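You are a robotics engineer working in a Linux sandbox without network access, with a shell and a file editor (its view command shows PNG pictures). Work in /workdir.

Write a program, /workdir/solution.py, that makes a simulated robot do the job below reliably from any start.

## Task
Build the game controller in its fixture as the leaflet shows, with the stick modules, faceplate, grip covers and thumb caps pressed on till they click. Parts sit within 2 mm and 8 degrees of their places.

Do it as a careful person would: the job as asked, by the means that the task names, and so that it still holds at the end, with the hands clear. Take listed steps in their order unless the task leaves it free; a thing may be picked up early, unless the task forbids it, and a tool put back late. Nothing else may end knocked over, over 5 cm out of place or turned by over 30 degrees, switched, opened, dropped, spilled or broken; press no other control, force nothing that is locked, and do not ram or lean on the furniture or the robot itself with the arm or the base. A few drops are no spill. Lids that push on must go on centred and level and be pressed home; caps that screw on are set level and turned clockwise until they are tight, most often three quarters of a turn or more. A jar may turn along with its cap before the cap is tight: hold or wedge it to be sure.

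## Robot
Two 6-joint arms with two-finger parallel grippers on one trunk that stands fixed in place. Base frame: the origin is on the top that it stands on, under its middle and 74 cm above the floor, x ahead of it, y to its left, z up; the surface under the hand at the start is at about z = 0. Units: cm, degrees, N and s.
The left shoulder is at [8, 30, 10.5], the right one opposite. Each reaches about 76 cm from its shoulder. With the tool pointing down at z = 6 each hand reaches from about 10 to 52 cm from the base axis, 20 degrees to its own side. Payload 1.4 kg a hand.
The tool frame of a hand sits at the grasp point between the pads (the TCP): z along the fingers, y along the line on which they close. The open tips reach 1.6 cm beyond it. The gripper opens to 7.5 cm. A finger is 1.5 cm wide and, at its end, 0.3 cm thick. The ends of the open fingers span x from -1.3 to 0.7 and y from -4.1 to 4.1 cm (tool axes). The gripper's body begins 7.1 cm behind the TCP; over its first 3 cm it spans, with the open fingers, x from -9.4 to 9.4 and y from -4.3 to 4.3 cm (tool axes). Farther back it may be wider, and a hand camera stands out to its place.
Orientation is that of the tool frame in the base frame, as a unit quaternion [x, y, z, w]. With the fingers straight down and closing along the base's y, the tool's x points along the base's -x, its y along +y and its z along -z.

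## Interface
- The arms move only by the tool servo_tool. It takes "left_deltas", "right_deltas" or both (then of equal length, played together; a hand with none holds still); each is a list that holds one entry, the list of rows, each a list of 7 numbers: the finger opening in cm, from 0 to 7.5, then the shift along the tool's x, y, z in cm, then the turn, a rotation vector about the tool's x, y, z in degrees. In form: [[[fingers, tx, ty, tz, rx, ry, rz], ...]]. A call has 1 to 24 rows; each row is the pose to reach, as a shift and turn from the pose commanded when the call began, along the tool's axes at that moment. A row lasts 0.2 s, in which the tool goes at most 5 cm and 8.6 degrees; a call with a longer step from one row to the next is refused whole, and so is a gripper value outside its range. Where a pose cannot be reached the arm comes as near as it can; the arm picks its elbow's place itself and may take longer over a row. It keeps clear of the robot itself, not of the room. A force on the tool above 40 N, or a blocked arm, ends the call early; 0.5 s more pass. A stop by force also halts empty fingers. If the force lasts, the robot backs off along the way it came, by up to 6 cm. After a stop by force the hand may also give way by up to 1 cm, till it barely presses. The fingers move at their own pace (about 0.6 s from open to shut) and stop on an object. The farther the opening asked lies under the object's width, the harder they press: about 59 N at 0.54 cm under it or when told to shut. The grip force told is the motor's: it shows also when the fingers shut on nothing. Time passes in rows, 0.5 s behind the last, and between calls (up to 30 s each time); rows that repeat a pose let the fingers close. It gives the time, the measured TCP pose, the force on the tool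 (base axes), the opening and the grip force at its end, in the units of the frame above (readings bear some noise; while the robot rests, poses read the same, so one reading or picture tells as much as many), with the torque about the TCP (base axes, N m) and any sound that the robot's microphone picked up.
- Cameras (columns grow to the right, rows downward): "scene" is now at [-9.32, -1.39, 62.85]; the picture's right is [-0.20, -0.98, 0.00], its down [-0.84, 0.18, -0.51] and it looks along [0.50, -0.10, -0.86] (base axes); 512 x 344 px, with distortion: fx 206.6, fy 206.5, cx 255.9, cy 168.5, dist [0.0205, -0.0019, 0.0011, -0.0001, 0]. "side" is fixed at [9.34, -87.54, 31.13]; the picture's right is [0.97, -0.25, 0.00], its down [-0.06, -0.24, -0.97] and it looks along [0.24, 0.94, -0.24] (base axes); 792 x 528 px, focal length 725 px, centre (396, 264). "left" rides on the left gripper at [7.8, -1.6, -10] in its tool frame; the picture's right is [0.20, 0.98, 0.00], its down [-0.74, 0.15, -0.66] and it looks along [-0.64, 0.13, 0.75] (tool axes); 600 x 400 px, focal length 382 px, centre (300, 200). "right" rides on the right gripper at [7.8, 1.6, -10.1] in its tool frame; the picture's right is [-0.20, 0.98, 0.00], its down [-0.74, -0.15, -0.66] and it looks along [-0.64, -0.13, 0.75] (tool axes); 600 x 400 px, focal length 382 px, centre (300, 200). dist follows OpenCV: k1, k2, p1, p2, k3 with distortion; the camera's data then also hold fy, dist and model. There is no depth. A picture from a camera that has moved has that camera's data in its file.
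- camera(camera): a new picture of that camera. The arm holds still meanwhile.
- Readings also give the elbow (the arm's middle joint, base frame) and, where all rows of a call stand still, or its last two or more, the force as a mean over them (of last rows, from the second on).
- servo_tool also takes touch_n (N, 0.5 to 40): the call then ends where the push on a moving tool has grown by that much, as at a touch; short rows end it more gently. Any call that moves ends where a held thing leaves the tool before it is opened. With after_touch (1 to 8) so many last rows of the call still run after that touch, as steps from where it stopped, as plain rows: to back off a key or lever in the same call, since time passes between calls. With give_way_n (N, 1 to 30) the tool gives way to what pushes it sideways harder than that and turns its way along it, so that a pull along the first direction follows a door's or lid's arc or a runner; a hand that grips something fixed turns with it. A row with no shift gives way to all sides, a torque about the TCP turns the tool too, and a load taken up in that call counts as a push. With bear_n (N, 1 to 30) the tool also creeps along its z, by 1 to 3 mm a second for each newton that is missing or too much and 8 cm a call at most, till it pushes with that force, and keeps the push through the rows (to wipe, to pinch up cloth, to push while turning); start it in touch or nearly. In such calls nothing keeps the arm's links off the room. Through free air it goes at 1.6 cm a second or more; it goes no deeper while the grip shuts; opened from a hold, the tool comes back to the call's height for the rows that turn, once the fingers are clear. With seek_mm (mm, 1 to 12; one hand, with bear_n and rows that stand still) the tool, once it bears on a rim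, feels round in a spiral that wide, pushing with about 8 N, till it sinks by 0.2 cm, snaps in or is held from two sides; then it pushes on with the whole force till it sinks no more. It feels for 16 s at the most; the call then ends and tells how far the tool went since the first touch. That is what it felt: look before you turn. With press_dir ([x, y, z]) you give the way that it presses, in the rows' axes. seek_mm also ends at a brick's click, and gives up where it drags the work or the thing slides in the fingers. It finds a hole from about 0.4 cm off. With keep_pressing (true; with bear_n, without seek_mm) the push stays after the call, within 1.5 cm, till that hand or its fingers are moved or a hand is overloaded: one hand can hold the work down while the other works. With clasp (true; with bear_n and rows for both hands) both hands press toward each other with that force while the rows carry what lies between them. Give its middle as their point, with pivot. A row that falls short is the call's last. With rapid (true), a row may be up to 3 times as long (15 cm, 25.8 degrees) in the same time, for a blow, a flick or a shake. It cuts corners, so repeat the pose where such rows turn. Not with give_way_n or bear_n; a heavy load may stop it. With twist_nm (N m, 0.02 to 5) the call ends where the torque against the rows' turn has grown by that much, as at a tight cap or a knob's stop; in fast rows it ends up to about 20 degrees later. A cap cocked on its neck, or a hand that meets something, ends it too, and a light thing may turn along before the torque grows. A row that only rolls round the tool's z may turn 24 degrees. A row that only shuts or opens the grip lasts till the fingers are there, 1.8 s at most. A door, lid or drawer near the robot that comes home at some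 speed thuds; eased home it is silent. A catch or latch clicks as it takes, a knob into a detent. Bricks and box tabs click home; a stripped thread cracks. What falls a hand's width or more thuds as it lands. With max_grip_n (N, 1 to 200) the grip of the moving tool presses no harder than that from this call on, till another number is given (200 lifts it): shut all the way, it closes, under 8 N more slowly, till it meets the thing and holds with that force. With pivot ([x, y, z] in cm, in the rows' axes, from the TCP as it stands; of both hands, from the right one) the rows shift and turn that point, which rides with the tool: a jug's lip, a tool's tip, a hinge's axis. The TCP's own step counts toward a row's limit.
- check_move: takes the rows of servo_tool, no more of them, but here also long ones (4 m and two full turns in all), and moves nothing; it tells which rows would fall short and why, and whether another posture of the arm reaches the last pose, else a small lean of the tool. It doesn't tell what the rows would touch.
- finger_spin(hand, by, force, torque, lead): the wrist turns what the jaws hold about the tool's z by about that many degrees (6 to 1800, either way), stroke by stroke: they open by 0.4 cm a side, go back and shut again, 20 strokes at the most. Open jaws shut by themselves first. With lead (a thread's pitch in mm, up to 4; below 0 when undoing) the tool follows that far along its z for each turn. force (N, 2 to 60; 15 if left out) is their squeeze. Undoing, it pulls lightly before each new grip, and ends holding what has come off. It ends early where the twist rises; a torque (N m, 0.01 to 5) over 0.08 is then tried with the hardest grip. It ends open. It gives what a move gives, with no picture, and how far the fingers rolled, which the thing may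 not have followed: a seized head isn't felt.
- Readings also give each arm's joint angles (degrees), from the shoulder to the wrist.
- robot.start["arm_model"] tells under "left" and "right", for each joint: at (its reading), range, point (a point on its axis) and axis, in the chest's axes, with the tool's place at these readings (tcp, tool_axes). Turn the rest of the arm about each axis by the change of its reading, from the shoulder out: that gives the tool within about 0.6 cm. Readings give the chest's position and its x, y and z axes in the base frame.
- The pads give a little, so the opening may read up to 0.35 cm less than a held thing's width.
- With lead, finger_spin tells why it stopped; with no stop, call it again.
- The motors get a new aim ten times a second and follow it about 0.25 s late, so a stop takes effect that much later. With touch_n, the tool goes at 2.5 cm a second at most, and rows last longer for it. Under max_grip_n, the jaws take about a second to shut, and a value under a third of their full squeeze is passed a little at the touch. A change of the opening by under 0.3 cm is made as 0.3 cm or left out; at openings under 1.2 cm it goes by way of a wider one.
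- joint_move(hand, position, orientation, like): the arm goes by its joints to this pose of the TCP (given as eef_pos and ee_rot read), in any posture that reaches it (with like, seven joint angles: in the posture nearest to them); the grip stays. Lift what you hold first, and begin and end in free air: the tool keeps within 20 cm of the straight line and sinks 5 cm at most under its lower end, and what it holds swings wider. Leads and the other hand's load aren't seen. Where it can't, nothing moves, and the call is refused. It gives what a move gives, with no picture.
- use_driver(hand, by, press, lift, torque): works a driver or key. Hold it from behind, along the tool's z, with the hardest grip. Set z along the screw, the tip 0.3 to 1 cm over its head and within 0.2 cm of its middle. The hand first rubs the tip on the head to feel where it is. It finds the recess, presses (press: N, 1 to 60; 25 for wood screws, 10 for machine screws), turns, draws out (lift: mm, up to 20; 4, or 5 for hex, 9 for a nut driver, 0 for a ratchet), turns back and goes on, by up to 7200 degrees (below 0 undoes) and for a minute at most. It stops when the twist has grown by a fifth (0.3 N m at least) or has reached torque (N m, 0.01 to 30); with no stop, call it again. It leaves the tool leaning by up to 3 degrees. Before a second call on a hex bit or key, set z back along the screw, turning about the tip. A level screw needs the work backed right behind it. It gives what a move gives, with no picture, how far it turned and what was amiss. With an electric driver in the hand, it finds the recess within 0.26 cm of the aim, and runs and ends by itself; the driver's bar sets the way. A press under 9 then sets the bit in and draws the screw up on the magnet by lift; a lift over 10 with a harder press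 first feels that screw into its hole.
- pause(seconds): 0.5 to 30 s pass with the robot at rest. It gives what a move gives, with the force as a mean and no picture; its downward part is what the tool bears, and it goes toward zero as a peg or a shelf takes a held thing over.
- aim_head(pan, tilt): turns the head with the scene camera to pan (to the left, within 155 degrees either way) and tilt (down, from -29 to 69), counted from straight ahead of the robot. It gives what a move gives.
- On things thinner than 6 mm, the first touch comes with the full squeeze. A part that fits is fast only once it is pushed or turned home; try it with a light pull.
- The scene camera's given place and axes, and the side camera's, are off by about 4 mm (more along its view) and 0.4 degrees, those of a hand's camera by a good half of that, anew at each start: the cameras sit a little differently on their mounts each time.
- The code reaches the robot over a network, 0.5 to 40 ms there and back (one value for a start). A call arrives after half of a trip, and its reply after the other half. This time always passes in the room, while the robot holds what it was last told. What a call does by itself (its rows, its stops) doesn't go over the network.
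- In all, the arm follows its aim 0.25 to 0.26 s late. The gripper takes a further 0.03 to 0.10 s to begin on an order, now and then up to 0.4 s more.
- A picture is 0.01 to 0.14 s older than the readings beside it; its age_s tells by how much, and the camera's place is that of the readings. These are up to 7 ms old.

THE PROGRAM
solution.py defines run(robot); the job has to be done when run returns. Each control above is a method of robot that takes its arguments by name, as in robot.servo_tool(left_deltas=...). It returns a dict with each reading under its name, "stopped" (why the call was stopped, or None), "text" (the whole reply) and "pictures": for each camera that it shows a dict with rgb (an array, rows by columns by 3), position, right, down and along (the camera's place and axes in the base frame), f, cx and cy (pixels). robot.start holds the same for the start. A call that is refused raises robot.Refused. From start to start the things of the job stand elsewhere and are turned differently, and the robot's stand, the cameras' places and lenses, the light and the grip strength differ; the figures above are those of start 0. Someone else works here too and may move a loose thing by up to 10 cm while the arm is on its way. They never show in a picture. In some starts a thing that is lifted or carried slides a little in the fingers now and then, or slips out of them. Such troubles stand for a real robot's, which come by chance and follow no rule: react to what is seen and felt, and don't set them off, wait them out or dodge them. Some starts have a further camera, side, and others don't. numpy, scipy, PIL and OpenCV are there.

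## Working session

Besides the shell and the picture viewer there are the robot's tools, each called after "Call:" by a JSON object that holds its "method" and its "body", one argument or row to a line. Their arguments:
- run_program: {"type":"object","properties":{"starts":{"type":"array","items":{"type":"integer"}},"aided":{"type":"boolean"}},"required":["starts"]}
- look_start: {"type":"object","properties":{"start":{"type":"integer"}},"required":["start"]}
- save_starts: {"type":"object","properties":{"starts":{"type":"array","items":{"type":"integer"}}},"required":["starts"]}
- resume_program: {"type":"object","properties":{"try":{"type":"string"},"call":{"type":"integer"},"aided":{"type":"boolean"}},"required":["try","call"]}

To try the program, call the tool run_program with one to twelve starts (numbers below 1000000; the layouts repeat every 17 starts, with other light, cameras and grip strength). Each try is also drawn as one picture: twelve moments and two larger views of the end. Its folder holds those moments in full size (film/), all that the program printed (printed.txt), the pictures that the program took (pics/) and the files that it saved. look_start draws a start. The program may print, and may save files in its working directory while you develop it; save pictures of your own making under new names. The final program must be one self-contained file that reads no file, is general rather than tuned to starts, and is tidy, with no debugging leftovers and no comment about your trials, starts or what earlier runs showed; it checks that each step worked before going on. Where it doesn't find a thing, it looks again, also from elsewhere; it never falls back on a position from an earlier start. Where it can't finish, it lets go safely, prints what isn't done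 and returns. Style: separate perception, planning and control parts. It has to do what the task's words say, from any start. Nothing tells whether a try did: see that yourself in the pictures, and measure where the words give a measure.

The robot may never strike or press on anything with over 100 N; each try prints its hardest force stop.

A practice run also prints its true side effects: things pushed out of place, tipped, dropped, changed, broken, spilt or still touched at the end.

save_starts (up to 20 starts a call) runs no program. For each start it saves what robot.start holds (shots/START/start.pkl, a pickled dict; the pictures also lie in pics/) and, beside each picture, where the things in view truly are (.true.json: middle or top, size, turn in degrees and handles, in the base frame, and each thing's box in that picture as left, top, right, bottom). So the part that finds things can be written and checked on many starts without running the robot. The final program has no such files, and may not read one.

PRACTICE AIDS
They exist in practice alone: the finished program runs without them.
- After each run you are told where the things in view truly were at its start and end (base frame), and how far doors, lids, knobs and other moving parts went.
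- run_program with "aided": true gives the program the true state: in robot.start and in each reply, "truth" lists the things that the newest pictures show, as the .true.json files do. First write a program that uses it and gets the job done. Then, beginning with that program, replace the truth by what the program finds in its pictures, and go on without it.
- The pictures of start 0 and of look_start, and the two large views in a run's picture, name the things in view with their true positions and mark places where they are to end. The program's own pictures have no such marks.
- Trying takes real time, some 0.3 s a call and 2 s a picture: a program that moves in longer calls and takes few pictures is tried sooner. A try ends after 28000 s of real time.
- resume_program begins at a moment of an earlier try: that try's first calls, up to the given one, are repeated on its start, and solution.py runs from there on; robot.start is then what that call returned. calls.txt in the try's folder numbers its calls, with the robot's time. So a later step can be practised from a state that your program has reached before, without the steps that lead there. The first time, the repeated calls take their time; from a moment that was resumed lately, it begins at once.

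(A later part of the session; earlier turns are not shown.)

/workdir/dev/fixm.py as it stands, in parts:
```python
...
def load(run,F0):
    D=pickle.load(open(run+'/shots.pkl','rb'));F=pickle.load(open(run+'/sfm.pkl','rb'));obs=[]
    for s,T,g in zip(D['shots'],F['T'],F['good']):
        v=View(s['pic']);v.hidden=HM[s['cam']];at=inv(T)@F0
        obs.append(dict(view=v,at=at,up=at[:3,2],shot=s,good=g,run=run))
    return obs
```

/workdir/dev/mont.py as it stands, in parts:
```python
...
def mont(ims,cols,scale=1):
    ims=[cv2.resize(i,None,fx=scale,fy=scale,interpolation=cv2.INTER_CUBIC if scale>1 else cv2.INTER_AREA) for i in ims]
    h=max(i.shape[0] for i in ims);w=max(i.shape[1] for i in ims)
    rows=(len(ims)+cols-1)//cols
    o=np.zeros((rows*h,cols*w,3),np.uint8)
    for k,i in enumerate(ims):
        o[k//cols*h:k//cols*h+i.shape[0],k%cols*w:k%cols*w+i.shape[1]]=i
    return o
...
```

```bash
cd /workdir && cat src/30_fitting.py src/40_chain.py
```

```text
# =====================================================================================
# Perception, part 1: drawing meshes into a camera and fitting their edges to a picture
# =====================================================================================


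class View:
    """A picture with its lens. Poses given to its methods lead from a mesh to the camera."""

    def __init__(self, picture):
        self.rgb = np.ascontiguousarray(picture["rgb"], np.uint8)
        self.f = float(picture["f"])
        self.centre = np.array([picture["cx"], picture["cy"]], float) - 0.5
        self.height, self.width = self.rgb.shape[:2]
        self.smooth = cv2.GaussianBlur(self.rgb.astype(np.float32), (0, 0), 0.6)
        self.hidden = None

    def project(self, points):
        return points[..., :2] / np.maximum(points[..., 2:], 0.1) * self.f + self.centre

    def rays(self, pixels):
        xy = (np.asarray(pixels, float) - self.centre) / self.f
        return np.concatenate([xy, np.ones_like(xy[..., :1])], -1)

    def window(self, points, margin):
        pixels = self.project(points)
        low = np.clip(np.floor(pixels.min(0)) - margin, 0, (self.width, self.height))
        high = np.clip(np.ceil(pixels.max(0)) + margin + 1, 0, (self.width, self.height))
        return (*low.astype(int), *high.astype(int))


def expand(first, counts):
    """For runs of consecutive integers: which run each member is of, and its value."""
    run = np.repeat(np.arange(len(counts)), counts)
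    return run, np.arange(len(run)) + (first - np.cumsum(counts) + counts)[run]


class Drawing:
    """Z-buffer of the items [(mesh, pose), ...] within a window of a view."""

    def __init__(self, view, items, window, up):
        self.x0, self.y0, x1, y1 = window
        width, height = max(x1 - self.x0, 1), max(y1 - self.y0, 1)
        corners = np.concatenate([apply(at, mesh.triangles) for mesh, at in items])
        normals = np.concatenate([mesh.normals @ at[:3, :3].T for mesh, at in items])
        owners = np.concatenate([np.full(len(mesh.normals), k) for k, (mesh, _) in enumerate(items)])
        colours = np.concatenate([mesh.colours for mesh, _ in items])
        offset = (normals * corners[:, 0]).sum(1)
        pixels = view.project(corners) - (self.x0, self.y0)
        low, high = pixels.min(1), pixels.max(1)
        keep = ((offset < -1e-4) & (corners[..., 2].min(1) > 0.5) & (high >= 0).all(1)
                & (low <= (width - 1, height - 1)).all(1))
        pixels, normals, offset = pixels[keep], normals[keep], offset[keep]
        slope = normals[:, :2] / (view.f * offset[:, None])
        planes = np.c_[slope, normals[:, 2] / offset + slope @ ((self.x0, self.y0) - view.centre)]
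        top = np.maximum(np.ceil(low[keep, 1]), 0).astype(int)
        bottom = np.minimum(np.floor(high[keep, 1]), height - 1).astype(int)
        of_row, y = expand(top, np.maximum(bottom - top + 1, 0))
        a, b = pixels[of_row], np.roll(pixels, -1, 1)[of_row]
        share = (y[:, None] - a[..., 1]) / (b[..., 1] - a[..., 1] + 1e-12)
        x = a[..., 0] + share * (b[..., 0] - a[..., 0])
        crosses = (share >= 0) & (share <= 1)
        left = np.clip(np.ceil(np.where(crosses, x, 1e6).min(1)), 0, width).astype(int)
        right = np.clip(np.floor(np.where(crosses, x, -1e6).max(1)), -1, width - 1).astype(int)
        span, x = expand(left, np.maximum(right - left + 1, 0))
        nearness = (planes[of_row, 1] * y + planes[of_row, 2])[span] + planes[of_row, 0][span] * x
        buffer = np.zeros(width * height, np.int64)
        np.maximum.at(buffer, (y * width)[span] + x, ((nearness * 1e8).astype(np.int64) << 16) + of_row[span] + 1)
        self.face = (buffer & 0xFFFF).reshape(height, width)
        self.planes = np.vstack([np.zeros(3), planes])
        self.owners = np.r_[-1, owners[keep]]
        self.normals = np.vstack([up, normals])
        self.paints = np.vstack([np.zeros(3), colours[keep]])
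        self.shades = 0.7 + 0.3 * np.maximum(self.normals @ up, -0.5)

    def faces_at(self, pixels):
        height, width = self.face.shape
        x = np.clip(np.rint(pixels[..., 0]).astype(int) - self.x0, 0, width - 1)
        y = np.clip(np.rint(pixels[..., 1]).astype(int) - self.y0, 0, height - 1)
        return self.face[y, x]

    def depth(self, faces, pixels):
        plane = self.planes[faces]
        nearness = (plane[..., :2] * (pixels - (self.x0, self.y0))).sum(-1) + plane[..., 2]
        return 1 / np.maximum(nearness, 1e-4)


class Edges:
    """Points on a mesh's visible edges, with the places where the picture has such an edge."""

    def __init__(self, view, mesh, at, others, up, ground, spacing=3.0, drawing=None):
        self.view = view
        eye = inv(at)[:3, 3]
        facing = (mesh.edge_normals * (eye - mesh.edges[:, :1])).sum(2) > 0
        sharp = (mesh.edge_normals[:, 0] * mesh.edge_normals[:, 1]).sum(1) < 0.8
        ends = apply(at, mesh.edges)
        which = np.flatnonzero(((facing[:, 0] != facing[:, 1]) | facing[:, 0] & sharp) & (ends[..., 2].min(1) > 1))
        ends = view.project(ends[which])
        along = ends[:, 1] - ends[:, 0]
        length = np.linalg.norm(along, axis=1)
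        counts = np.where(length > 1, np.maximum(np.rint(length / spacing), 1), 0).astype(int)
        run, k = expand(np.zeros(len(counts), int), counts)
        self.edge, self.share = which[run], ((k + 0.5) / counts[run])[:, None]
        self.weight = np.minimum(length[run] / counts[run] / spacing, 1)
        self.points = mesh.edges[self.edge, 0] * (1 - self.share) + mesh.edges[self.edge, 1] * self.share
        self.normal = (unit(along) @ np.array([[0.0, 1.0], [-1.0, 0.0]]))[run]
        self.pixels = view.project(apply(at, self.points))
        self._keep(((self.pixels > 2) & (self.pixels < (view.width - 3, view.height - 3))).all(1))
        if view.hidden is not None:
            self._keep(~view.hidden[self.pixels[:, 1].astype(int), self.pixels[:, 0].astype(int)])
        self.contrast = np.zeros((len(self.edge), 3))
        self.outline = np.zeros(len(self.edge), bool)
        if not len(self.edge):
            return
        placed = apply(at, self.points)
        drawing = drawing or Drawing(view, [(mesh, at)] + list(others), view.window(placed, 5), up)
        offsets = np.array([-2.4, -1.0, 0.0, 1.0, 2.4])
        faces = drawing.faces_at(self.pixels[:, None] + offsets[:, None] * self.normal[:, None])
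        gap = drawing.depth(faces, self.pixels[:, None]) - placed[:, 2:]
        owners = drawing.owners[faces]
        paints = np.where(owners[..., None] < 0, ground, drawing.paints[faces])
        colours = paints * drawing.shades[faces][..., None]
        self.contrast = colours[:, 3] - colours[:, 1]
        self.outline = (owners[:, 1] == 0) != (owners[:, 3] == 0)
        strength = np.abs(self.contrast).max(1)
        crowding = np.maximum(np.abs(colours[:, 0] - colours[:, 1]), np.abs(colours[:, 4] - colours[:, 3])).max(1)
        self.weight *= np.where(crowding > 0.5 * strength, 0.3, 1.0)
        covered = (gap[:, 1:4] < -0.04).any(1) | ((gap < -0.3) & (owners > 0)).any(1)
        self._keep(~covered & ((strength > 2) | self.outline))

    def _keep(self, chosen):
        for name in ("edge", "share", "weight", "points", "normal", "pixels", "contrast", "outline"):
            if hasattr(self, name):
                setattr(self, name, getattr(self, name)[chosen])

    def responses(self, reach):
        """How much the picture looks like the expected edge, each pixel along the normals."""
        across = np.arange(-reach - 2, reach + 3)[:, None] * self.normal[:, None] + self.pixels[:, None]
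        along = self.normal[:, None, ::-1] * (1.2, -1.2)
        profile = sum(cv2.remap(self.view.smooth, (across + k * along).astype(np.float32), None,
                                cv2.INTER_LINEAR, borderMode=cv2.BORDER_REPLICATE) for k in (-1, 0, 1)) / 3
        change = profile[:, 2:] - profile[:, :-2]
        light = change.mean(2)
        level = profile[:, 1:-1] + 4
        tint = change - level * (light / level.mean(2))[..., None]
        wanted_light = self.contrast.mean(1)
        wanted_tint = self.contrast - wanted_light[:, None]
        coloured = np.linalg.norm(wanted_tint, axis=1) > 12
        certain = np.where(coloured, np.abs(wanted_light) > 45, np.abs(wanted_light) > 4)
        light = light * np.where(wanted_light < 0, -1, 1)[:, None]
        light = np.where(light > 0, light, -light * np.where(certain, 0.25, 1.0)[:, None])
        agreeing = ((change - change.mean(2, keepdims=True)) * unit(wanted_tint)[:, None]).sum(2)
        hue = np.linalg.norm(tint, axis=2)
        response = np.where(coloured[:, None], np.hypot(np.maximum(agreeing, 0), 0.6 * light), light)
        response *= np.where(coloured[:, None] & (agreeing < 0) & (hue > 4), 0.3, 1.0)
        if self.view.hidden is not None:
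            x = np.clip(across[:, 1:-1, 0], 0, self.view.width - 1).astype(int)
            y = np.clip(across[:, 1:-1, 1], 0, self.view.height - 1).astype(int)
            response[self.view.hidden[y, x]] = 0
        return response

    def search(self, reach):
        """Keeps the three best edge places within reach of each point."""
        response = self.responses(reach)
        before, middle, after = response[:, :-2], response[:, 1:-1], response[:, 2:]
        peak = np.where((middle >= before) & (middle > after), middle, 0)
        best = np.argsort(-peak, 1)[:, :3]
        fine = 0.5 * (after - before) / np.maximum(2 * middle - before - after, 1e-6)
        self.found = best - reach + np.clip(np.take_along_axis(fine, best, 1), -0.5, 0.5)
        strength = np.take_along_axis(peak, best, 1)
        self.trust = strength ** 2 / (strength ** 2 + 25) * np.sqrt(strength / np.maximum(strength[:, :1], 1e-6))

    def residuals(self, at, scale):
        """Pixel distances to the likeliest edge places, their weights, and their slopes by position."""
        placed = apply(at, self.points)
        moved = ((self.view.project(placed) - self.pixels) * self.normal).sum(1)
        distance = moved[:, None] - self.found
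        belief = self.trust / (1 + (distance / scale) ** 2) ** 2
        rows, best = np.arange(len(moved)), belief.argmax(1)
        depth = np.maximum(placed[:, 2:], 0.1)
        slope = np.c_[self.normal, -(self.normal * placed[:, :2] / depth).sum(1)] * self.view.f / depth
        return distance[rows, best], belief[rows, best] * self.weight, slope @ at[:3, :3]

    def equations(self, at, scale):
        """Normal equations for a twist in the mesh's frame."""
        distance, weight, slope = self.residuals(at, scale)
        jacobian = np.c_[slope, np.cross(self.points, slope) * DEG]
        return (jacobian.T * weight) @ jacobian, (jacobian.T * weight) @ distance

    def support(self, at):
        """Share of the expected edges that the picture shows in place."""
        return self.residuals(at, 1.5)[1].sum() / max(self.weight.sum(), 1e-6)


class Fit:
    """The pose of a mesh in a camera's frame that best lays its edges on the picture's."""

    ROUGH = ((12, 6, 3), (6, 3, 2), (3, 1.5, 1))
    FINE = ((6, 3, 2), (3, 1.5, 1))
    PIXEL_NOISE = 0.8

    def __init__(self, view, mesh, expected, covariance, up, others=(), carried=(), ground=TABLE, stages=FINE, at=None):
        """Others stand still in the camera's frame; carried meshes move along but aren't fitted."""
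        self.at = expected if at is None else at
        prior, self.information, self.support = np.linalg.inv(covariance), np.zeros((6, 6)), 0.0
        spacing = 4.0 if len(mesh.edges) > 600 else 2.0
        for reach, first, last in stages:
            self.edges = Edges(view, mesh, self.at, [*others, *((m, self.at) for m in carried)], up, ground, spacing)
            if len(self.edges.edge) < 8:
                break
            self.edges.search(reach)
            for scale in np.geomspace(first, last, 4):
                matrix, vector = (term * spacing / 4 / self.PIXEL_NOISE ** 2 for term in self.edges.equations(self.at, scale))
                away = twist_of(inv(expected) @ self.at)
                self.at = self.at @ step_of(-np.linalg.solve(matrix + prior, vector + prior @ away))
            self.information, self.support = matrix, self.edges.support(self.at)
        self.covariance = np.linalg.inv(self.information + prior)
        self.length = self.edges.weight.sum() * spacing


def aimed(view, at, shift):
    """The pose after turning the camera so that the mesh moves by these pixels."""
    old = unit(at[:3, 3])
    new = unit(view.rays(view.project(at[:3, 3]) + shift))
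    return pose(rotation=rot(np.cross(old, new) / DEG)) @ at


def peaks(score, count, apart):
    """Columns and rows of the highest separate peaks."""
    score, found = score.copy(), []
    for _ in range(count):
        row, column = np.unravel_index(score.argmax(), score.shape)
        found.append((column, row))
        score[max(row - apart, 0):row + apart + 1, max(column - apart, 0):column + apart + 1] = -np.inf
    return np.array(found)


def likely_shifts(view, mesh, at, up, reach, count, scale=3):
    """Pixel shifts at which a drawing of the mesh looks most like the picture."""
    drawing = Drawing(view, [(mesh, at)], (0, 0, view.width, view.height), up)
    drawn = drawing.face > 0
    painted = np.where(drawn[..., None], (drawing.paints * drawing.shades[:, None])[drawing.face], TABLE)
    seen = np.ones(drawn.shape) if view.hidden is None else ~view.hidden

    def small(image):
        return cv2.resize(image.astype(np.float32), None, fx=1 / scale, fy=1 / scale, interpolation=cv2.INTER_AREA)

    def features(image, mask):
        light = np.log(image + 10)
        feature = np.dstack([light.mean(2), 1.5 * (light[..., 2] - light[..., 0])])
        weight = mask[..., None]
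        local = cv2.GaussianBlur(feature * weight, (0, 0), 8) / (cv2.GaussianBlur(mask, (0, 0), 8)[..., None] + 1e-3)
        return np.clip(feature - local, -0.5, 0.5) * weight

    margin = reach // scale
    picture = cv2.copyMakeBorder(features(small(view.smooth), small(seen)), *[margin] * 4, cv2.BORDER_CONSTANT)
    pattern = features(small(painted), small(cv2.dilate(drawn.astype(np.uint8), np.ones((15, 15)))))
    return (peaks(cv2.matchTemplate(picture, pattern, cv2.TM_CCORR), count, 3) - margin) * scale
# =====================================================================================
# Perception, part 2: the arm's kinematics, and how the true arm differs from its readings
# =====================================================================================

JOINTS = [0, 1, 3, 4, 5, 6]


def turns(axis, angles):
    """Rotation matrices about one axis."""
    cross, angles = skew(axis), np.asarray(angles)[..., None, None] * DEG
    return np.eye(3) + np.sin(angles) * cross + (1 - np.cos(angles)) * (cross @ cross)


def bearing(vectors):
    """Angle of vectors in the arm's plane, from straight up toward straight ahead."""
    return np.arctan2(vectors[..., 0], vectors[..., 2]) / DEG


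class Chain:
    """A turning base, three pitch joints, a wrist and a roll. Works on stacks of poses."""

    def __init__(self, model, chest):
        self.low, self.high = np.array(model["range"], float)[JOINTS].T
        self.zero = np.array(model["at"], float)[JOINTS]
        self.points = apply(chest, np.array(model["point"], float)[JOINTS])
        self.axes = unit(np.array(model["axis"], float)[JOINTS]) @ chest[:3, :3].T
        self.tool = chest @ pose(model["tcp"], Rotation.from_matrix(np.array(model["tool_axes"]).T).as_matrix())
        square = self.zero * (0, 1, 1, 1, 0, 0) + (0, 0, 0, 0, 90, 0)
        self.tool, self.points, self.axes = self.forward(square)
        self.zero = square
        self.wrist = self.points[5] + self.axes[5] * (self.axes[5] @ (self.points[4] - self.points[5]))

    def forward(self, q):
        """The tool's pose, and a point and the direction of each joint's axis."""
        change = np.asarray(q, float) - self.zero
        stack = change.shape[:-1]
        turn, shift = np.broadcast_to(np.eye(3), stack + (3, 3)), np.zeros(stack + (3,))
        points, axes = np.zeros(stack + (6, 3)), np.zeros(stack + (6, 3))
        for k in range(6):
            points[..., k, :], axes[..., k, :] = turn @ self.points[k] + shift, turn @ self.axes[k]
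            turn = turn @ turns(self.axes[k], change[..., k])
            shift = points[..., k, :] - turn @ self.points[k]
        tool = np.zeros(stack + (4, 4))
        tool[..., :3, :3], tool[..., :3, 3], tool[..., 3, 3] = turn @ self.tool[:3, :3], turn @ self.tool[:3, 3] + shift, 1
        return tool, points, axes

    def jacobian(self, q, point=None):
        """Shift of a point that rides with the tool, and turn, for a degree of each joint."""
        tool, points, axes = self.forward(q)
        point = tool[:3, 3] if point is None else point
        return np.vstack([np.cross(axes, point - points).T * DEG, axes.T])

    def inverse(self, tools, margin=3.0):
        """Joint angles with the elbow up, and whether they reach the poses within their ranges."""
        motion = tools @ inv(self.tool)
        wrist = motion[..., :3, :3] @ self.wrist + motion[..., :3, 3] - self.points[0]
        base = np.arctan2(wrist[..., 1], wrist[..., 0]) / DEG * self.axes[0, 2]
        back = turns(self.axes[0], -base)
        wrist, turn = (back @ wrist[..., None])[..., 0] + self.points[0], back @ motion[..., :3, :3]
        pointing = turn @ self.axes[5]
        swing = np.arcsin(np.clip(pointing[..., 1] * np.cross(self.axes[4], self.axes[5])[1], -1, 1)) / DEG
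        pitch = wrap(bearing(pointing) - bearing(self.axes[5]))
        rest = turns(self.axes[4], -swing) @ turns(self.axes[1], -pitch) @ turn @ self.axes[4]
        roll = np.arctan2(rest @ np.cross(self.axes[5], self.axes[4]), rest @ self.axes[4]) / DEG
        reach = wrist - turns(self.axes[1], pitch) @ (self.wrist - self.points[3]) - self.points[1]
        upper, lower = self.points[2] - self.points[1], self.points[3] - self.points[2]
        a, b, c = np.hypot(*upper[::2]), np.hypot(*lower[::2]), np.hypot(reach[..., 0], reach[..., 2])
        cosine = (c ** 2 - a ** 2 - b ** 2) / (2 * a * b)
        bend = np.arccos(np.clip(cosine, -1, 1))
        shoulder = bearing(reach) - np.arctan2(b * np.sin(bend), a + b * np.cos(bend)) / DEG - bearing(upper)
        elbow = bend / DEG - wrap(bearing(lower) - bearing(upper))
        q = self.zero + np.stack([base, shoulder, elbow, pitch - shoulder - elbow, swing, roll], -1)
        return q, (cosine < 0.94) & ((q > self.low + margin) & (q < self.high - margin)).all(-1)

    def joints_of(self, reply, side):
        """Joint angles that agree with both the rounded joint readings and the finer pose readings."""
        q = np.array(reply[side + "_joint angles"], float)[JOINTS]
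        jacobian, weight = self.jacobian(q), np.repeat([0.012, 0.06], 3) ** -2.0
        error = offset_between(self.forward(q)[0], read_pose(reply, side))
        return q + np.linalg.solve((jacobian.T * weight) @ jacobian + np.eye(6) / 0.03 ** 2, (jacobian.T * weight) @ error)


def read_pose(reply, side):
    return pose(reply[side + "_eef_pos"], Rotation.from_quat(reply[side + "_ee_rot"]).as_matrix())


def camera_pose(picture):
    axes = np.array([picture["right"], picture["down"], picture["along"]], float).T
    return pose(picture["position"], Rotation.from_matrix(axes).as_matrix())


def offset_between(start, end):
    """Shift and turn, in the outer axes, from one pose to another."""
    return np.r_[end[:3, 3] - start[:3, 3], rotvec(end[:3, :3] @ start[:3, :3].T)]


class Calibration:
    """Turns joint readings into the true poses of tool and camera, learnt from sightings."""

    BACKLASH = np.array([0.18, 0.06, 0.04, 0.06, 0.10, 0.09])
    BACKLASH_WIDTH = np.array([0.2, 0.6, 0.5, 0.4, 0.4, 0.4])
    BASE, ZEROS, SAG, MOUNT = slice(0, 6), slice(6, 12), slice(12, 18), slice(18, 24)
    USUAL = np.r_[np.zeros(12), 0, 0.05, 0, 0.6, 0.9, 0, np.zeros(6)]
    SPREAD = np.r_[2, 2, 0.5, 1, 1, 1, np.full(6, 2.0), 0, 0.03, 0.08, 0.25, 0.15, 0, 0.04, 0.04, 0.04, 0.2, 0.2, 0.2]
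    NOISE = np.array([0.04, 0.04, 0.03, 0.11, 0.11, 0.11])

    def __init__(self, chain, mount):
        self.chain, self.mount = chain, mount
        self.values = self.USUAL.copy()
        self.sightings = []

    def weight_torques(self, q):
        tool, points, axes = self.chain.forward(q)
        middles = (points[..., 1:4, :] + points[..., 2:5, :]) / 2
        hand = tool[..., :3, :3] @ (-4.5, 0, -10) + tool[..., :3, 3]
        torques = np.zeros(np.shape(q))
        for carriers, newtons, centre in ((2, 12, middles[..., 0, :]), (3, 10, middles[..., 1, :]),
                                          (4, 4.5, middles[..., 2, :]), (6, 9, hand)):
            lever = (centre[..., None, :] - points) / 100
            torque = newtons * (lever[..., 0] * axes[..., 1] - lever[..., 1] * axes[..., 0])
            torques[..., :carriers] += torque[..., :carriers]
        return torques

    def base(self, values):
        foot = pose(self.chain.points[0])
        return foot @ step_of(values[self.BASE]) @ inv(foot)

    def tool(self, q, strain=0.0, values=None):
        """True tool pose at these readings; strain is by how much the aim lies beyond them."""
        values = self.values if values is None else values
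        slack = self.BACKLASH * np.tanh(strain / self.BACKLASH_WIDTH)
        true = q + values[self.ZEROS] + values[self.SAG] * self.weight_torques(q) - slack
        return self.base(values) @ self.chain.forward(true)[0]

    def camera(self, values=None):
        """The camera's pose in the tool frame."""
        return self.mount @ step_of((self.values if values is None else values)[self.MOUNT])

    def joints(self, tools, margin=4.0):
        """Readings at which the tool truly has these poses, and whether they can be reached."""
        true, reached = self.chain.inverse(inv(self.base(self.values)) @ tools, -10)
        q = true - self.values[self.ZEROS] - self.values[self.SAG] * self.weight_torques(true)
        return q, reached & ((q > self.chain.low + margin) & (q < self.chain.high - margin)).all(-1)

    def learn(self, q, strain, camera, covariance):
        """Notes a true camera pose, with its covariance in the camera's own axes."""
        whitening = np.linalg.cholesky(np.linalg.inv(covariance + spread(*self.NOISE))).T
        self.sightings = self.sightings[:30] + self.sightings[30:][-40:] + [(q, strain, inv(camera), whitening)]

    def solve(self):
        q, strain, seen, whitening = (np.array(column) for column in zip(*self.sightings))
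        free = self.SPREAD > 0

        def values_of(x):
            values = self.USUAL.copy()
            values[free] += x * self.SPREAD[free]
            return values

        def residuals(x):
            values = values_of(x)
            error = seen @ self.tool(q, strain, values) @ self.camera(values)
            error = np.c_[error[:, :3, 3], rotvec(error[:, :3, :3])]
            return np.r_[(whitening @ error[..., None]).ravel(), x]

        start = (self.values - self.USUAL)[free] / self.SPREAD[free]
        result = least_squares(residuals, start, loss="soft_l1", f_scale=2.0, max_nfev=12)
        self.values = values_of(result.x)
        return np.abs(result.fun[:6 * len(q)]).reshape(-1, 6).max(1)
```

```bash
cd /workdir && cat src/45_eyes.py src/60_arm.py dev/mk2.sh dev/core.py dev/exp/e9.py
```

```text
# =====================================================================================
# Perception, part 3: what the cameras tell about the hand and the fixture
# =====================================================================================

CAMERA_DOUBT = spread(0.08, 0.08, 0.08, 0.15, 0.15, 0.15)
BODY_ROW = 350


def grown(mask, pixels):
    disc = cv2.getStructuringElement(cv2.MORPH_ELLIPSE, (2 * pixels + 1,) * 2)
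    return cv2.dilate(mask.astype(np.uint8), disc) > 0


class HandView(View):
    """A hand camera's picture, with the arm's state and the fingers masked out."""

    def __init__(self, picture, calibration, q, strain, width):
        super().__init__(picture)
        self.calibration, self.q, self.strain = calibration, q, strain
        self.fingers = fingers(width if width > 0.05 else -0.22)
        self.place()
        self.covered = Drawing(self, [(self.fingers, inv(self.mount))], (0, 0, self.width, self.height), self.up).face > 0
        self.covered[BODY_ROW:] = True
        self.hidden = grown(self.covered, 4)

    def place(self):
        self.mount = self.calibration.camera()
        self.set_camera(self.calibration.tool(self.q, self.strain) @ self.mount)

    def set_camera(self, camera):
        self.camera, self.tool, self.up = camera, camera @ inv(self.mount), camera[2, :3]


def measure_mount(views):
    """The camera's pose in the tool frame, from the fingers' outlines at several openings."""
    expected = inv(views[0].mount)
    prior = np.linalg.inv(adjoint(inv(expected)) @ spread(0.3, 0.3, 0.3, 0.03, 0.03, 0.03) @ adjoint(inv(expected)).T)
    at = expected
    for view in views:
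        view.hidden = np.zeros_like(view.covered)
        view.hidden[290:] = True
    for reach, first, last in ((24, 16, 8), (12, 8, 4), (6, 3, 2), (3, 1.5, 1)):
        edges = [Edges(view, view.fingers, at, [], view.up, np.full(3, 130.0)) for view in views]
        for edge in edges:
            edge.search(reach)
        for scale in np.geomspace(first, last, 5):
            matrix, vector = map(sum, zip(*(edge.equations(at, scale) for edge in edges)))
            at = at @ step_of(-np.linalg.solve(matrix + prior, vector + prior @ twist_of(inv(expected) @ at)))
    return inv(at), np.mean([edge.support(at) for edge in edges])


def scene_pixels(picture, points):
    """Where the head camera shows these points."""
    local = apply(inv(camera_pose(picture)), points.reshape(-1, 3))
    lens = np.array([[picture["f"], 0, picture["cx"] - 0.5], [0, picture.get("fy", picture["f"]), picture["cy"] - 0.5], [0, 0, 1]])
    pixels = cv2.projectPoints(local, np.zeros(3), np.zeros(3), lens, np.array(picture.get("dist", np.zeros(5)), float))[0]
    return pixels.reshape(points.shape[:-1] + (2,)).astype(np.float32)


def spot_fixture(picture):
    """Rough pose of the fixture in the head camera's picture, and how well it matches."""
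    cell, half = 0.5, 26
    x, y = np.mgrid[0:65:cell, -60:60:cell]
    above = cv2.remap(picture["rgb"], scene_pixels(picture, np.dstack([x, y, np.full_like(x, 1.8)])), None, cv2.INTER_LINEAR)
    view = View({"rgb": np.zeros((8 * half, 8 * half, 3)), "f": 2000 / cell, "cx": 4 * half, "cy": 4 * half})
    overhead = pose((0, 0, 500), np.array([[0, 1, 0], [1, 0, 0], [0, 0, -1]]))

    def features(image):
        light = np.log(image.astype(np.float32) + 10)
        return np.dstack([light.mean(2), 2 * (light[..., 2] - light[..., 0])])

    best = (-1.0, None)
    for yaw in range(-180, 180, 5):
        drawing = Drawing(view, [(FIXTURE, overhead @ flat(yaw=yaw))], (0, 0, 8 * half, 8 * half), overhead[:3, 2])
        painted = np.where(drawing.face[..., None] > 0, drawing.paints[drawing.face], TABLE)
        pattern = cv2.resize(painted, None, fx=0.25, fy=0.25, interpolation=cv2.INTER_AREA)
        _, score, _, (column, row) = cv2.minMaxLoc(cv2.matchTemplate(features(above), features(pattern), cv2.TM_CCOEFF_NORMED))
        if score > best[0]:
            best = (score, flat(x[row, 0] + (half - 0.5) * cell, y[0, column] + (half - 0.5) * cell, 0, yaw))
    return best[1], best[0]


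def search_fixture(view, fixture):
    """Fit of the bare fixture to a picture whose camera pose is known only roughly."""
    expected = inv(view.camera) @ fixture
    fits = [Fit(view, FIXTURE, aimed(view, expected, shift), spread(2, 2, 2, 6, 6, 6), view.up, stages=((20, 12, 6),) + Fit.ROUGH)
            for shift in likely_shifts(view, FIXTURE, expected, view.up, 120, 3)]
    best = max(fits, key=lambda fit: fit.support)
    return Fit(view, FIXTURE, best.at, spread(2, 2, 2, 6, 6, 6), view.up, stages=Fit.ROUGH)
# =====================================================================================
# Control, part 1: moving one soft arm whose joints stick and slip
# =====================================================================================


class Trouble(Exception):
    """A step did not go as planned."""


class Arm:
    """Commands are made in joint space, where friction can be allowed for joint by joint."""

    DRAG = np.array([0.52, 1.17, 0.92, 0.67, 0.72, 0.66])
    BREAKAWAY = np.array([0.85, 1.85, 1.45, 0.9, 0.9, 0.8])
    YIELD = np.array([0.55, 0.7, 0.75, 0.52, 0.5, 0.5])

    def __init__(self, robot, side):
        start = robot.start
        self.robot, self.side = robot, side
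        self.chain = Chain(start["arm_model"][side], pose(start["chest position"], np.array(start["chest axes"]).T))
        self.calibration = Calibration(self.chain, inv(read_pose(start, side)) @ camera_pose(start["pictures"][side]))
        self.bias = np.array([0.0, -0.1, -0.2, 0.1, 0.0, 0.0])
        self.breakaway = np.array([self.BREAKAWAY, self.BREAKAWAY])
        self.opening = float(start[side + "_grip_width"])
        self.read(start)
        self.aim = self.q.copy()

    def read(self, reply):
        self.reply = reply
        self.q = self.chain.joints_of(reply, self.side)
        self.width = reply[self.side + "_grip_width"]
        self.force = np.array(reply[self.side + "_contact_force"], float)

    def tool(self):
        return self.calibration.tool(self.q, self.strain())

    def strain(self):
        return self.aim - self.q - self.bias

    def rest(self):
        """Makes the robot's own aim the pose that it has, so that rows can be counted from there."""
        target = self.chain.forward(self.q)[0]
        self.aim = self.q.copy()
        self.read(self.robot.joint_move(hand=self.side, position=target[:3, 3].tolist(),
                                        orientation=Rotation.from_matrix(target[:3, :3]).as_quat().tolist()))

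    def rows(self, aims):
        steps = inv(self.chain.forward(self.aim)[0]) @ self.chain.forward(aims)[0]
        return np.c_[np.full(len(steps), self.opening), steps[:, :3, 3], rotvec(steps[:, :3, :3])].tolist()

    def send(self, aims, **options):
        """Plays joint aims, one a row, and returns the replies' text."""
        aims, text = np.array(aims), ""
        for first in range(0, len(aims), 24):
            part = aims[first:first + 24]
            self.read(self.robot.servo_tool(**{self.side + "_deltas": [self.rows(part)]}, rapid=True, **options))
            self.aim, text = part[-1], text + self.reply["text"]
        return text

    def follow(self, waypoints, speed=4.0, hold=2):
        """Goes through joint waypoints, leading each joint by its friction, and ends unstrained."""
        aims, q, sense = [], self.q, np.zeros(6)
        for goal in waypoints:
            tools = self.chain.forward(q + np.linspace(0, 1, 5)[:, None] * (goal - q))[0]
            length = np.linalg.norm(np.diff(tools[:, :3, 3], axis=0), axis=1).sum()
            count = int(1.3 * max(length / speed, np.abs(goal - q).max() / (2.5 * speed))) + 2
            share = np.linspace(0, 1, count + 1)
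            path = q + (share - 0.6 * np.sin(2 * np.pi * share) / (2 * np.pi))[:, None] * (goal - q)
            for before, after in zip(path, path[1:]):
                sense = np.clip(sense + (after - before) / 0.15, -1, 1)
                aims.append(after + self.bias + self.DRAG * sense)
            q = goal
        self.send(aims + aims[-1:] * hold + [q + self.bias])

    def nudge(self, change):
        """Small joint steps, made by a short pull beyond each joint's breakaway."""
        before, sense, moving = self.q, np.sign(change), change != 0
        way = (sense > 0).astype(int), np.arange(6)
        pull = sense * self.breakaway[way] + change / self.YIELD
        self.send([before + self.bias + pull, before + self.bias + change])
        missing = np.clip((change - (self.q - before)) * sense / self.YIELD, -0.3, 0.3)
        self.breakaway[way] += np.where(moving, 0.35 * missing, 0)
        self.breakaway = np.clip(self.breakaway, 0.4 * self.BREAKAWAY, 2.2 * self.BREAKAWAY)
#!/bin/bash
(cat /workdir/src/*.py; echo "import pickle,time,sys,os"; for f in "$@"; do cat /workdir/dev/exp/$f.py; done) > /workdir/solution.py
import glob,pickle,sys,os,time,json
for _f in sorted(glob.glob('/workdir/src/*.py')):
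    exec(compile(open(_f).read(),_f,'exec'))
np.set_printoptions(precision=3,suppress=True,linewidth=200)
from mont import mont
def camT(p): return pose(p['position'],Rotation.from_matrix(np.array([p['right'],p['down'],p['along']]).T).as_matrix())
def meas(r,h): return pose(r[h+'_eef_pos'],Rotation.from_quat(r[h+'_ee_rot']).as_matrix())
def overlay(view,E,at,zoom=2,box=None,gain=200,gamma=.7,size=None):
    if box is None: box=(0,0,view.width,view.height)
    x0,y0,x1,y1=box
    if size: zoom=size/max(x1-x0,y1-y0)
    M=np.array([[zoom,0,-(x0-.5)*zoom-.5],[0,zoom,-(y0-.5)*zoom-.5]])
    im=cv2.warpAffine(view.rgb[...,::-1].copy(),M,(int((x1-x0)*zoom),int((y1-y0)*zoom)),flags=cv2.INTER_CUBIC)
    im=(255*np.clip(im/gain,0,1)**gamma).astype(np.uint8)
    for e,a in zip(E,at):
        if not len(e.edge): continue
        p=view.project(apply(a,e.points))@M[:,:2].T+M[:,2]
        w=e.residuals(a,1.5)[1]/np.maximum(e.weight,1e-6) if hasattr(e,'found') else np.ones(len(p))
        for q,ww in zip(p,w): cv2.circle(im,tuple(int(v) for v in q*8),8,(0,255,0) if ww>.35 else (0,0,255),-1,cv2.LINE_AA,3)
    return im[::-1,::-1].copy()
def run(robot):
    rg=np.random.default_rng(0);L=[];t0=time.time()
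    for h,sg in(('left',1),('right',-1)):
        a=Arm(robot,h);a.rest()
        T0=pose([30,sg*14,8],rot([0,0,-sg*30])@np.diag([-1.,1,-1]));q0=a.chain.inverse(T0)[0];a.follow([q0])
        for n in range(72):
            T=T0.copy();T[:3,3]+=rg.uniform(-1,1,3)*[4,4,2]*(1,.3)[n%2];T=T@step_of(np.r_[0,0,0,rg.uniform(-1,1,3)*(8,2)[n%2]]);q=a.chain.inverse(T)[0]
            k=n//2%6;hold,drag=[(0,1),(1,1),(2,1),(0,1.25),(1,1.25),(2,1.25)][k];b=a.q
            a.follow([q],(4,1)[n%2],hold,drag);L.append(('move',h,n%2,k,q-b,a.q-q))
            for i in range(2):
                d=np.clip(q-a.q,-.6,.6)*(rg.random(6)<.5);b=a.q;br=a.breakaway.copy();a.nudge(d);L.append(('nudge',h,d,a.q-b,br))
        a.follow([a.chain.inverse(pose([25,sg*30,12],np.diag([-1.,1,-1])))[0]])
    pickle.dump(L,open('L.pkl','wb'));print(time.time()-t0)
```

```bash
cd /workdir && cat dev/modelfit.py dev/mont.py dev/pc.py dev/exp/e6.py dev/exp/e7.py dev/exp/e8.py; ls runs shots/0 shots/0/pics; python3 - <<'E'
import pickle
s=pickle.load(open('shots/0/start.pkl','rb'))
print([k for k in s]); print(s['arm_model']['left'])
E
```

```text
from core import *
GROUND=np.array([95.,125,125])
def shift_search(view,mesh,at,others,up,reach=30,ground=GROUND):
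    E=Edges(view,mesh,at,others,up,ground,5.)
    if len(E.edge)<10: return at
    r=E.responses(int(reach*1.45));r=r**2/(r**2+15**2);r=cv2.GaussianBlur(r.astype(np.float32),(7,1),1.5)
    w=E.weight*np.minimum(np.abs(E.contrast).max(1)/30,1)
    g=np.mgrid[-reach:reach+1:2,-reach:reach+1:2].reshape(2,-1).T
    idx=np.rint(g@E.normal.T).astype(int)+r.shape[1]//2
    sc=r[np.arange(len(r))[None],idx]@w;d=g[sc.argmax()]/view.f
    return pose(rotation=rot([-d[1]/DEG,d[0]/DEG,0]))@at
def refine(view,mesh,at,others,up,P=None,sched=((8,4,2.5),(4,2,1.5),(3,1.2,1)),ground=GROUND,spacing=4.):
    at0=at.copy();W=np.linalg.inv(P) if P is not None else np.eye(6)*1e-2
    H=np.zeros((6,6))
    for reach,s0,s1 in sched:
        E=Edges(view,mesh,at,others,up,ground,spacing)
        if len(E.edge)<5: return at,E,H
        E.search(reach)
        for s in np.geomspace(s0,s1,5):
            H,g=E.equations(at,s)
            at=at@step_of(-np.linalg.solve(H+W,g+W@twist_of(inv(at0)@at)))
    return at,E,H
def fit_model(build,p,free,obs,iters=4,sched=(4,2,1.5),prior=.3,verbose=True,spacing=3.):
    """obs: dicts view, at, up, others, W (6x6 prior info, optional). Optimises p[free] and each at."""
    p0=dict(p)
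    for it in range(iters):
        mesh=build(p);D=[]
        for k in free:
            q=dict(p);q[k]+=1e-3;D.append((build(q).edges-mesh.edges)/1e-3)
        D=np.array(D)
        for o in obs:
            o.setdefault('at0',o['at'].copy())
            E=Edges(o['view'],mesh,o['at'],o.get('others',[]),o['up'],o.get('ground',GROUND),spacing);o['E']=E
            if len(E.edge)>5:
                E.search(sched[0]);o['D']=D[:,E.edge,0]*(1-E.share)+D[:,E.edge,1]*E.share
        for s in np.geomspace(sched[1],sched[2],5):
            A=np.eye(len(free))/prior**2;b=np.array([p[k]-p0[k] for k in free])/prior**2;back=[];sq=0;sw=0
            for o in obs:
                E=o['E']
                if len(E.edge)<=5: continue
                d,w,sl=E.residuals(o['at'],s);J=np.c_[sl,np.cross(E.points,sl)*DEG];Jp=np.einsum('knj,nj->nk',o['D'],sl)
                W=o.get('W',np.eye(6)*1e-1)
                Hi=np.linalg.inv((J.T*w)@J+W);B=(J.T*w)@Jp;g=(J.T*w)@d+W@twist_of(inv(o['at0'])@o['at'])
                A+=(Jp.T*w)@Jp-B.T@Hi@B;b+=(Jp.T*w)@d-B.T@Hi@g;back.append((o,Hi,B,g));sq+=w@d**2;sw+=w.sum()
            dp=-np.linalg.solve(A,b)
            for k,v in zip(free,dp): p[k]+=v
            for o,Hi,B,g in back:
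                o['at']=o['at']@step_of(-Hi@(g+B@dp));o['E'].points=o['E'].points+np.einsum('k,knj->nj',dp,o['D'])
        if verbose: print('it',it,'rms',round(np.sqrt(sq/sw),3),'support',np.round(np.mean([o['E'].support(o['at']) for o,*_ in back]),3))
    sd=np.sqrt(np.diag(np.linalg.inv(A)))
    if verbose: print(', '.join(f'{k}={p[k]:.3f}'+(f'(?{s:.2f})' if s>.02 else '') for k,s in zip(free,sd)))
    return p
def fit_groups(build,p,free,groups,iters=3,sched=(4,2,1.5),prior=.3,verbose=True,spacing=3.,priors={}):
    """groups: dicts at, W, obs=[dict(view, arg, rel(optional: camera<-group frame is rel@at), others, up, ground)]"""
    p0=dict(p);pr=np.array([priors.get(k,prior) for k in free])
    for it in range(iters):
        cache={}
        for g in groups:
            g.setdefault('at0',g['at'].copy())
            for o in g['obs']:
                a=o.get('arg')
                if a not in cache:
                    b=(lambda q:build(q)) if a is None else (lambda q:build(q,a))
                    mesh=b(p);cache[a]=mesh,np.array([(b({**p,k:p[k]+1e-3}).edges-mesh.edges)/1e-3 for k in free])
                mesh,D=cache[a];o['at']=o.get('rel',np.eye(4))@g['at']
                E=o['E']=Edges(o['view'],mesh,o['at'],o.get('others',[]),o.get('up',o['at'][:3,2]),o.get('ground',GROUND),spacing)
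                if len(E.edge)>5: E.search(sched[0]);o['D']=D[:,E.edge,0]*(1-E.share)+D[:,E.edge,1]*E.share
        for s in np.geomspace(sched[1],sched[2],5):
            A=np.diag(1/pr**2);b=np.array([p[k]-p0[k] for k in free])/pr**2;back=[];sq=0;sw=0
            for g in groups:
                W=g.get('W',np.eye(6)*1e-1);H=W.copy();gg=W@twist_of(inv(g['at0'])@g['at']);B=np.zeros((6,len(free)))
                for o in g['obs']:
                    E=o['E']
                    if len(E.edge)<=5: continue
                    d,w,sl=E.residuals(o['at'],s);J=np.c_[sl,np.cross(E.points,sl)*DEG];Jp=np.einsum('knj,nj->nk',o['D'],sl)
                    H+=(J.T*w)@J;B+=(J.T*w)@Jp;gg+=(J.T*w)@d;A+=(Jp.T*w)@Jp;b+=(Jp.T*w)@d;sq+=w@d**2;sw+=w.sum()
                Hi=np.linalg.inv(H);A-=B.T@Hi@B;b-=B.T@Hi@gg;back.append((g,Hi,B,gg))
            dp=-np.linalg.solve(A,b)
            for k,v in zip(free,dp): p[k]+=v
            for g,Hi,B,gg in back:
                g['at']=g['at']@step_of(-Hi@(gg+B@dp))
                for o in g['obs']:
                    o['at']=o.get('rel',np.eye(4))@g['at']
                    if len(o['E'].edge)>5: o['E'].points=o['E'].points+np.einsum('k,knj->nj',dp,o['D'])
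    sd=np.sqrt(np.diag(np.linalg.inv(A)))
    if verbose:
        print('rms',round(np.sqrt(sq/sw),3),'support',np.round(np.mean([o['E'].support(o['at']) for g in groups for o in g['obs'] if len(o['E'].edge)>5]),3))
        if verbose>1: print(', '.join(f'{k}={p[k]:.3f}'+(f'(?{s:.2f})' if s>.02 else '') for k,s in zip(free,sd)))
    return p
import sys,cv2,numpy as np
def mont(ims,cols,scale=1):
    ims=[cv2.resize(i,None,fx=scale,fy=scale,interpolation=cv2.INTER_CUBIC if scale>1 else cv2.INTER_AREA) for i in ims]
    h=max(i.shape[0] for i in ims);w=max(i.shape[1] for i in ims)
    rows=(len(ims)+cols-1)//cols
    o=np.zeros((rows*h,cols*w,3),np.uint8)
    for k,i in enumerate(ims):
        o[k//cols*h:k//cols*h+i.shape[0],k%cols*w:k%cols*w+i.shape[1]]=i
    return o
if __name__=='__main__':
    out=sys.argv[1];cols=int(sys.argv[2]);sc=float(sys.argv[3])
    ims=[]
    for f in sys.argv[4:]:
        i=cv2.imread(f); cv2.putText(i,'/'.join(f.split('/')[-3:])[-34:],(3,12),0,0.4,(0,255,255),1); ims.append(i)
    cv2.imwrite(out,mont(ims,cols,sc))
from core import *
def partcrops(run,name,size=330,gain=200,n=10,k=0,radk=.85):
    D=pickle.load(open(f'/workdir/runs/{run}/shots.pkl','rb'));out=[]
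    for i,s in enumerate(D['shots']):
        t=s['tag']
        if not isinstance(t,dict) or t['name']!=name: continue
        T=camT(s['pic']);c=apply(inv(T),t['centre']);u,v=c[:2]/c[2]*381.8+[299.5,199.5];r=(max(t['size'])*radk+.9)/c[2]*381.8
        kk=size/(2*r);M=np.array([[-kk,0,size/2+kk*u],[0,-kk,size/2+kk*v]])
        im=cv2.warpAffine(s['pic']['rgb'][...,::-1].copy(),M,(size,size),flags=cv2.INTER_CUBIC)
        im=(255*np.clip(im/gain,0,1)**.7).astype(np.uint8);cv2.putText(im,f'{i}',(3,12),0,.45,(0,255,255),1);out.append(im)
    return out[:n]
if __name__=='__main__':
    o=[]
    for nm in('orange stick module','orange thumb cap','direction pad','centre button'): o+=partcrops('008_start0',nm)[::2]
    cv2.imwrite('v/a.png',mont(o,5))
def run(robot):
    x=J(robot)
    for h in('left','right'): x.sync(h)
    home={h:x.cmd[h].copy() for h in x.cmd}
    s0=abs(robot.start['head pan, tilt'][0]+11.8)<.1
    h,sg=('right',-1) if s0 else ('left',1)
    F=np.array([32.,-6 if s0 else 4,2.5])
    T=x.view(h,F,-sg*30,0,17,0,-.15)
    print(T[:3,3],x.ik(h,T))
    x.line(h,T,hold=3);q0=x.qc[h].copy()
    x.shot(h,(-1,0))
    for j in range(6):
        seq=list(np.arange(1,13)*.2)+list(2.4-np.arange(1,25)*.2)+list(-2.4+np.arange(1,25)*.1)
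        for a in seq:
            q=q0.copy();q[j]+=a
            x.play(h,[q,q]);x.shot(h,(j,a))
    T=x.view(h,[56,F[1],10],-sg*25,35,28,0,-.2);print(T[:3,3],x.ik(h,T))
    x.line(h,T,hold=2);x.shot(h,'leaf')
    x.line(h,home[h])
    x.dump()
def run(robot):
    x=J(robot);H=('left','right');rg=np.random.default_rng(0)
    for h in H: x.sync(h)
    for h,sg in(('left',1),('right',-1)): x.line(h,pose([31,sg*12,7.5],ori(-sg*30,5,0)),hold=2)
    q0={h:x.qc[h].copy() for h in H};L=[]
    Q=lambda:{h:finq(x.K[h],x.r,h) for h in H}
    e=[]
    for s in(1,-1,1,-1):
        raw(x,{h:[q0[h]+s*k*.5*np.array([1,1,1,-1,1,1]) for k in(0,1,2,3,4,5,5)] for h in H},rapid=True);q=Q();e.append({h:x.qc[h]-q[h] for h in H})
    bias={h:np.mean([a[h] for a in e],0) for h in H};L.append(('bias',e))
    db=np.array([.55,1.4,.8,.9,.75,.7])
    for n in range(60):
        t={h:q0[h]+rg.uniform(-.6,.6,6) for h in H};sg={h:rg.choice([-1,1],6) for h in H}
        amp=[(2.8,1.2),(2.2,1.2),(3.4,1.4)][n%3];N=(10,20)[n//3%2]
        raw(x,{h:[t[h]+bias[h]+sg[h]*db*a*(-1)**k for k,a in enumerate(np.linspace(*amp,N))]+[t[h]+bias[h]] for h in H},rapid=True)
        L.append(('dither',n%6,t,Q(),sg))
    for n in range(260):
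        q=Q();A={h:np.where(np.abs(q[h]-q0[h])>1,np.sign(q0[h]-q[h]),rg.choice([-1,1],6))*rg.uniform(1,3.2,6)*db for h in H}
        w=1+n%2
        raw(x,{h:[q[h]+bias[h]]+[q[h]+bias[h]+A[h]]*w+[q[h]+bias[h]] for h in H},rapid=True)
        L.append(('pulse',w,q,Q(),A))
    pickle.dump(L,open('L.pkl','wb'));x.dump()
def run(robot):
    st=robot.start;rg=np.random.default_rng(0);L=[];t0=time.time()
    chest=pose(st['chest position'],np.array(st['chest axes']).T)
    for h,sg in(('left',1),('right',-1)):
        C=Chain(st['arm_model'][h],chest);T0=read_pose(st,h);n=0
        while n<330:
            if n%3: r,a=rg.uniform(6,22),rg.uniform(-110,110);p=[6+r*np.cos(a*DEG),sg*30+r*np.sin(a*DEG),rg.uniform(2,10)]
            else: p=[rg.uniform(2,18),rg.uniform(-12,12),rg.uniform(2,12)]
            R=rot([*rg.normal(0,14,2),0])@rot([0,0,rg.uniform(-180,180)])@np.diag([-1.,1,-1]);T=pose(p,R);q,ok=C.inverse(T)
            if not ok: continue
            n+=1;up=pose(T[:3,3]+[0,0,0],R)
            r=robot.check_move(**{h+'_deltas':[[[3.,*map(float,twist_of(inv(T0)@T))]]]});L.append((h,T,q,r['text']))
    pickle.dump(L,open('L.pkl','wb'));print(time.time()-t0)
runs:
002_start3
003_start0
004_start0
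005_start0
005_start1
006_start0
006_start6
006_start9
007_start0
007_start9
008_start0
008_start9
009_start0
009_start9
010_start9
011_start9
012_start0
012_start9

shots/0:
pics
start.pkl

shots/0/pics:
000_left.json
000_left.png
000_left.true.json
000_right.json
000_right.png
000_right.true.json
000_scene.json
000_scene.png
000_scene.true.json
000_side.json
000_side.png
000_side.true.json
['stopped', 'text', 'time_s', 'left_eef_pos', 'left_ee_rot', 'left_contact_force', 'left_ft_torque', 'left_grip_width', 'left_grasp_force', 'left_joint angles', 'left_elbow', 'right_eef_pos', 'right_ee_rot', 'right_contact_force', 'right_ft_torque', 'right_grip_width', 'right_grasp_force', 'right_joint angles', 'right_elbow', 'chest position', 'chest axes', 'head pan, tilt', 'pictures', 'arm_model']
{'at': [0.53, 24.75, 0.0, 75.73, 79.77, 89.33, 0.89], 'range': [[-148.0, 173.0], [-88.0, 118.0], [0.0, 0.0], [2.0, 175.0], [-88.0, 88.0], [2.0, 178.0], [-118.0, 118.0]], 'point': [[6.0, 30.0, -4.09], [8.0, 29.98, 0.0], [8.0, 29.98, 0.0], [19.05, 29.88, 23.98], [44.23, 29.64, 25.42], [48.15, 29.61, 18.01], [44.19, 29.61, 14.49]], 'axis': [[0.0, 0.0, -1.0], [0.0092, 1.0, 0.0], [0.0, 0.0, 0.0], [0.0092, 1.0, 0.0], [0.0092, 1.0, 0.0], [1.0, -0.0092, -0.0042], [0.0043, 0.0116, 0.9999]], 'slides': [False, False, False, False, False, False, False], 'tcp': [39.73, 29.43, 1.41], 'tool_axes': [[-1.0, -0.0063, 0.0044], [-0.0063, 0.9999, -0.0115], [-0.0043, -0.0116, -0.9999]]}
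```

View /workdir/start0/pics/000_scene.png

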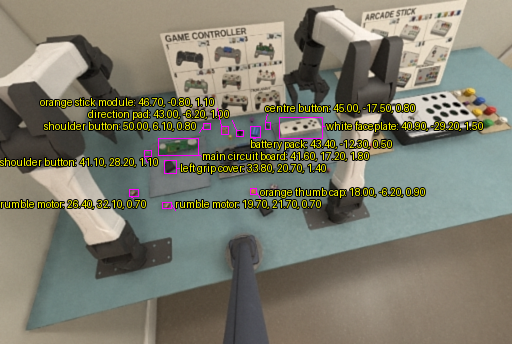

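```bash
cd /workdir/dev && python3 - <<'E'
from core import *
o=[]
for r in ('009_start0','009_start9'):
    D=pickle.load(open(f'/workdir/runs/{r}/shots.pkl','rb'))
    s=D['shots'][-1];print(s['tag'])
    o.append(s['pic']['rgb'][::-1,::-1,::-1].copy())
cv2.imwrite('v/a.png',mont(o,1,2))
E
```

```text
leaf
leaf
```

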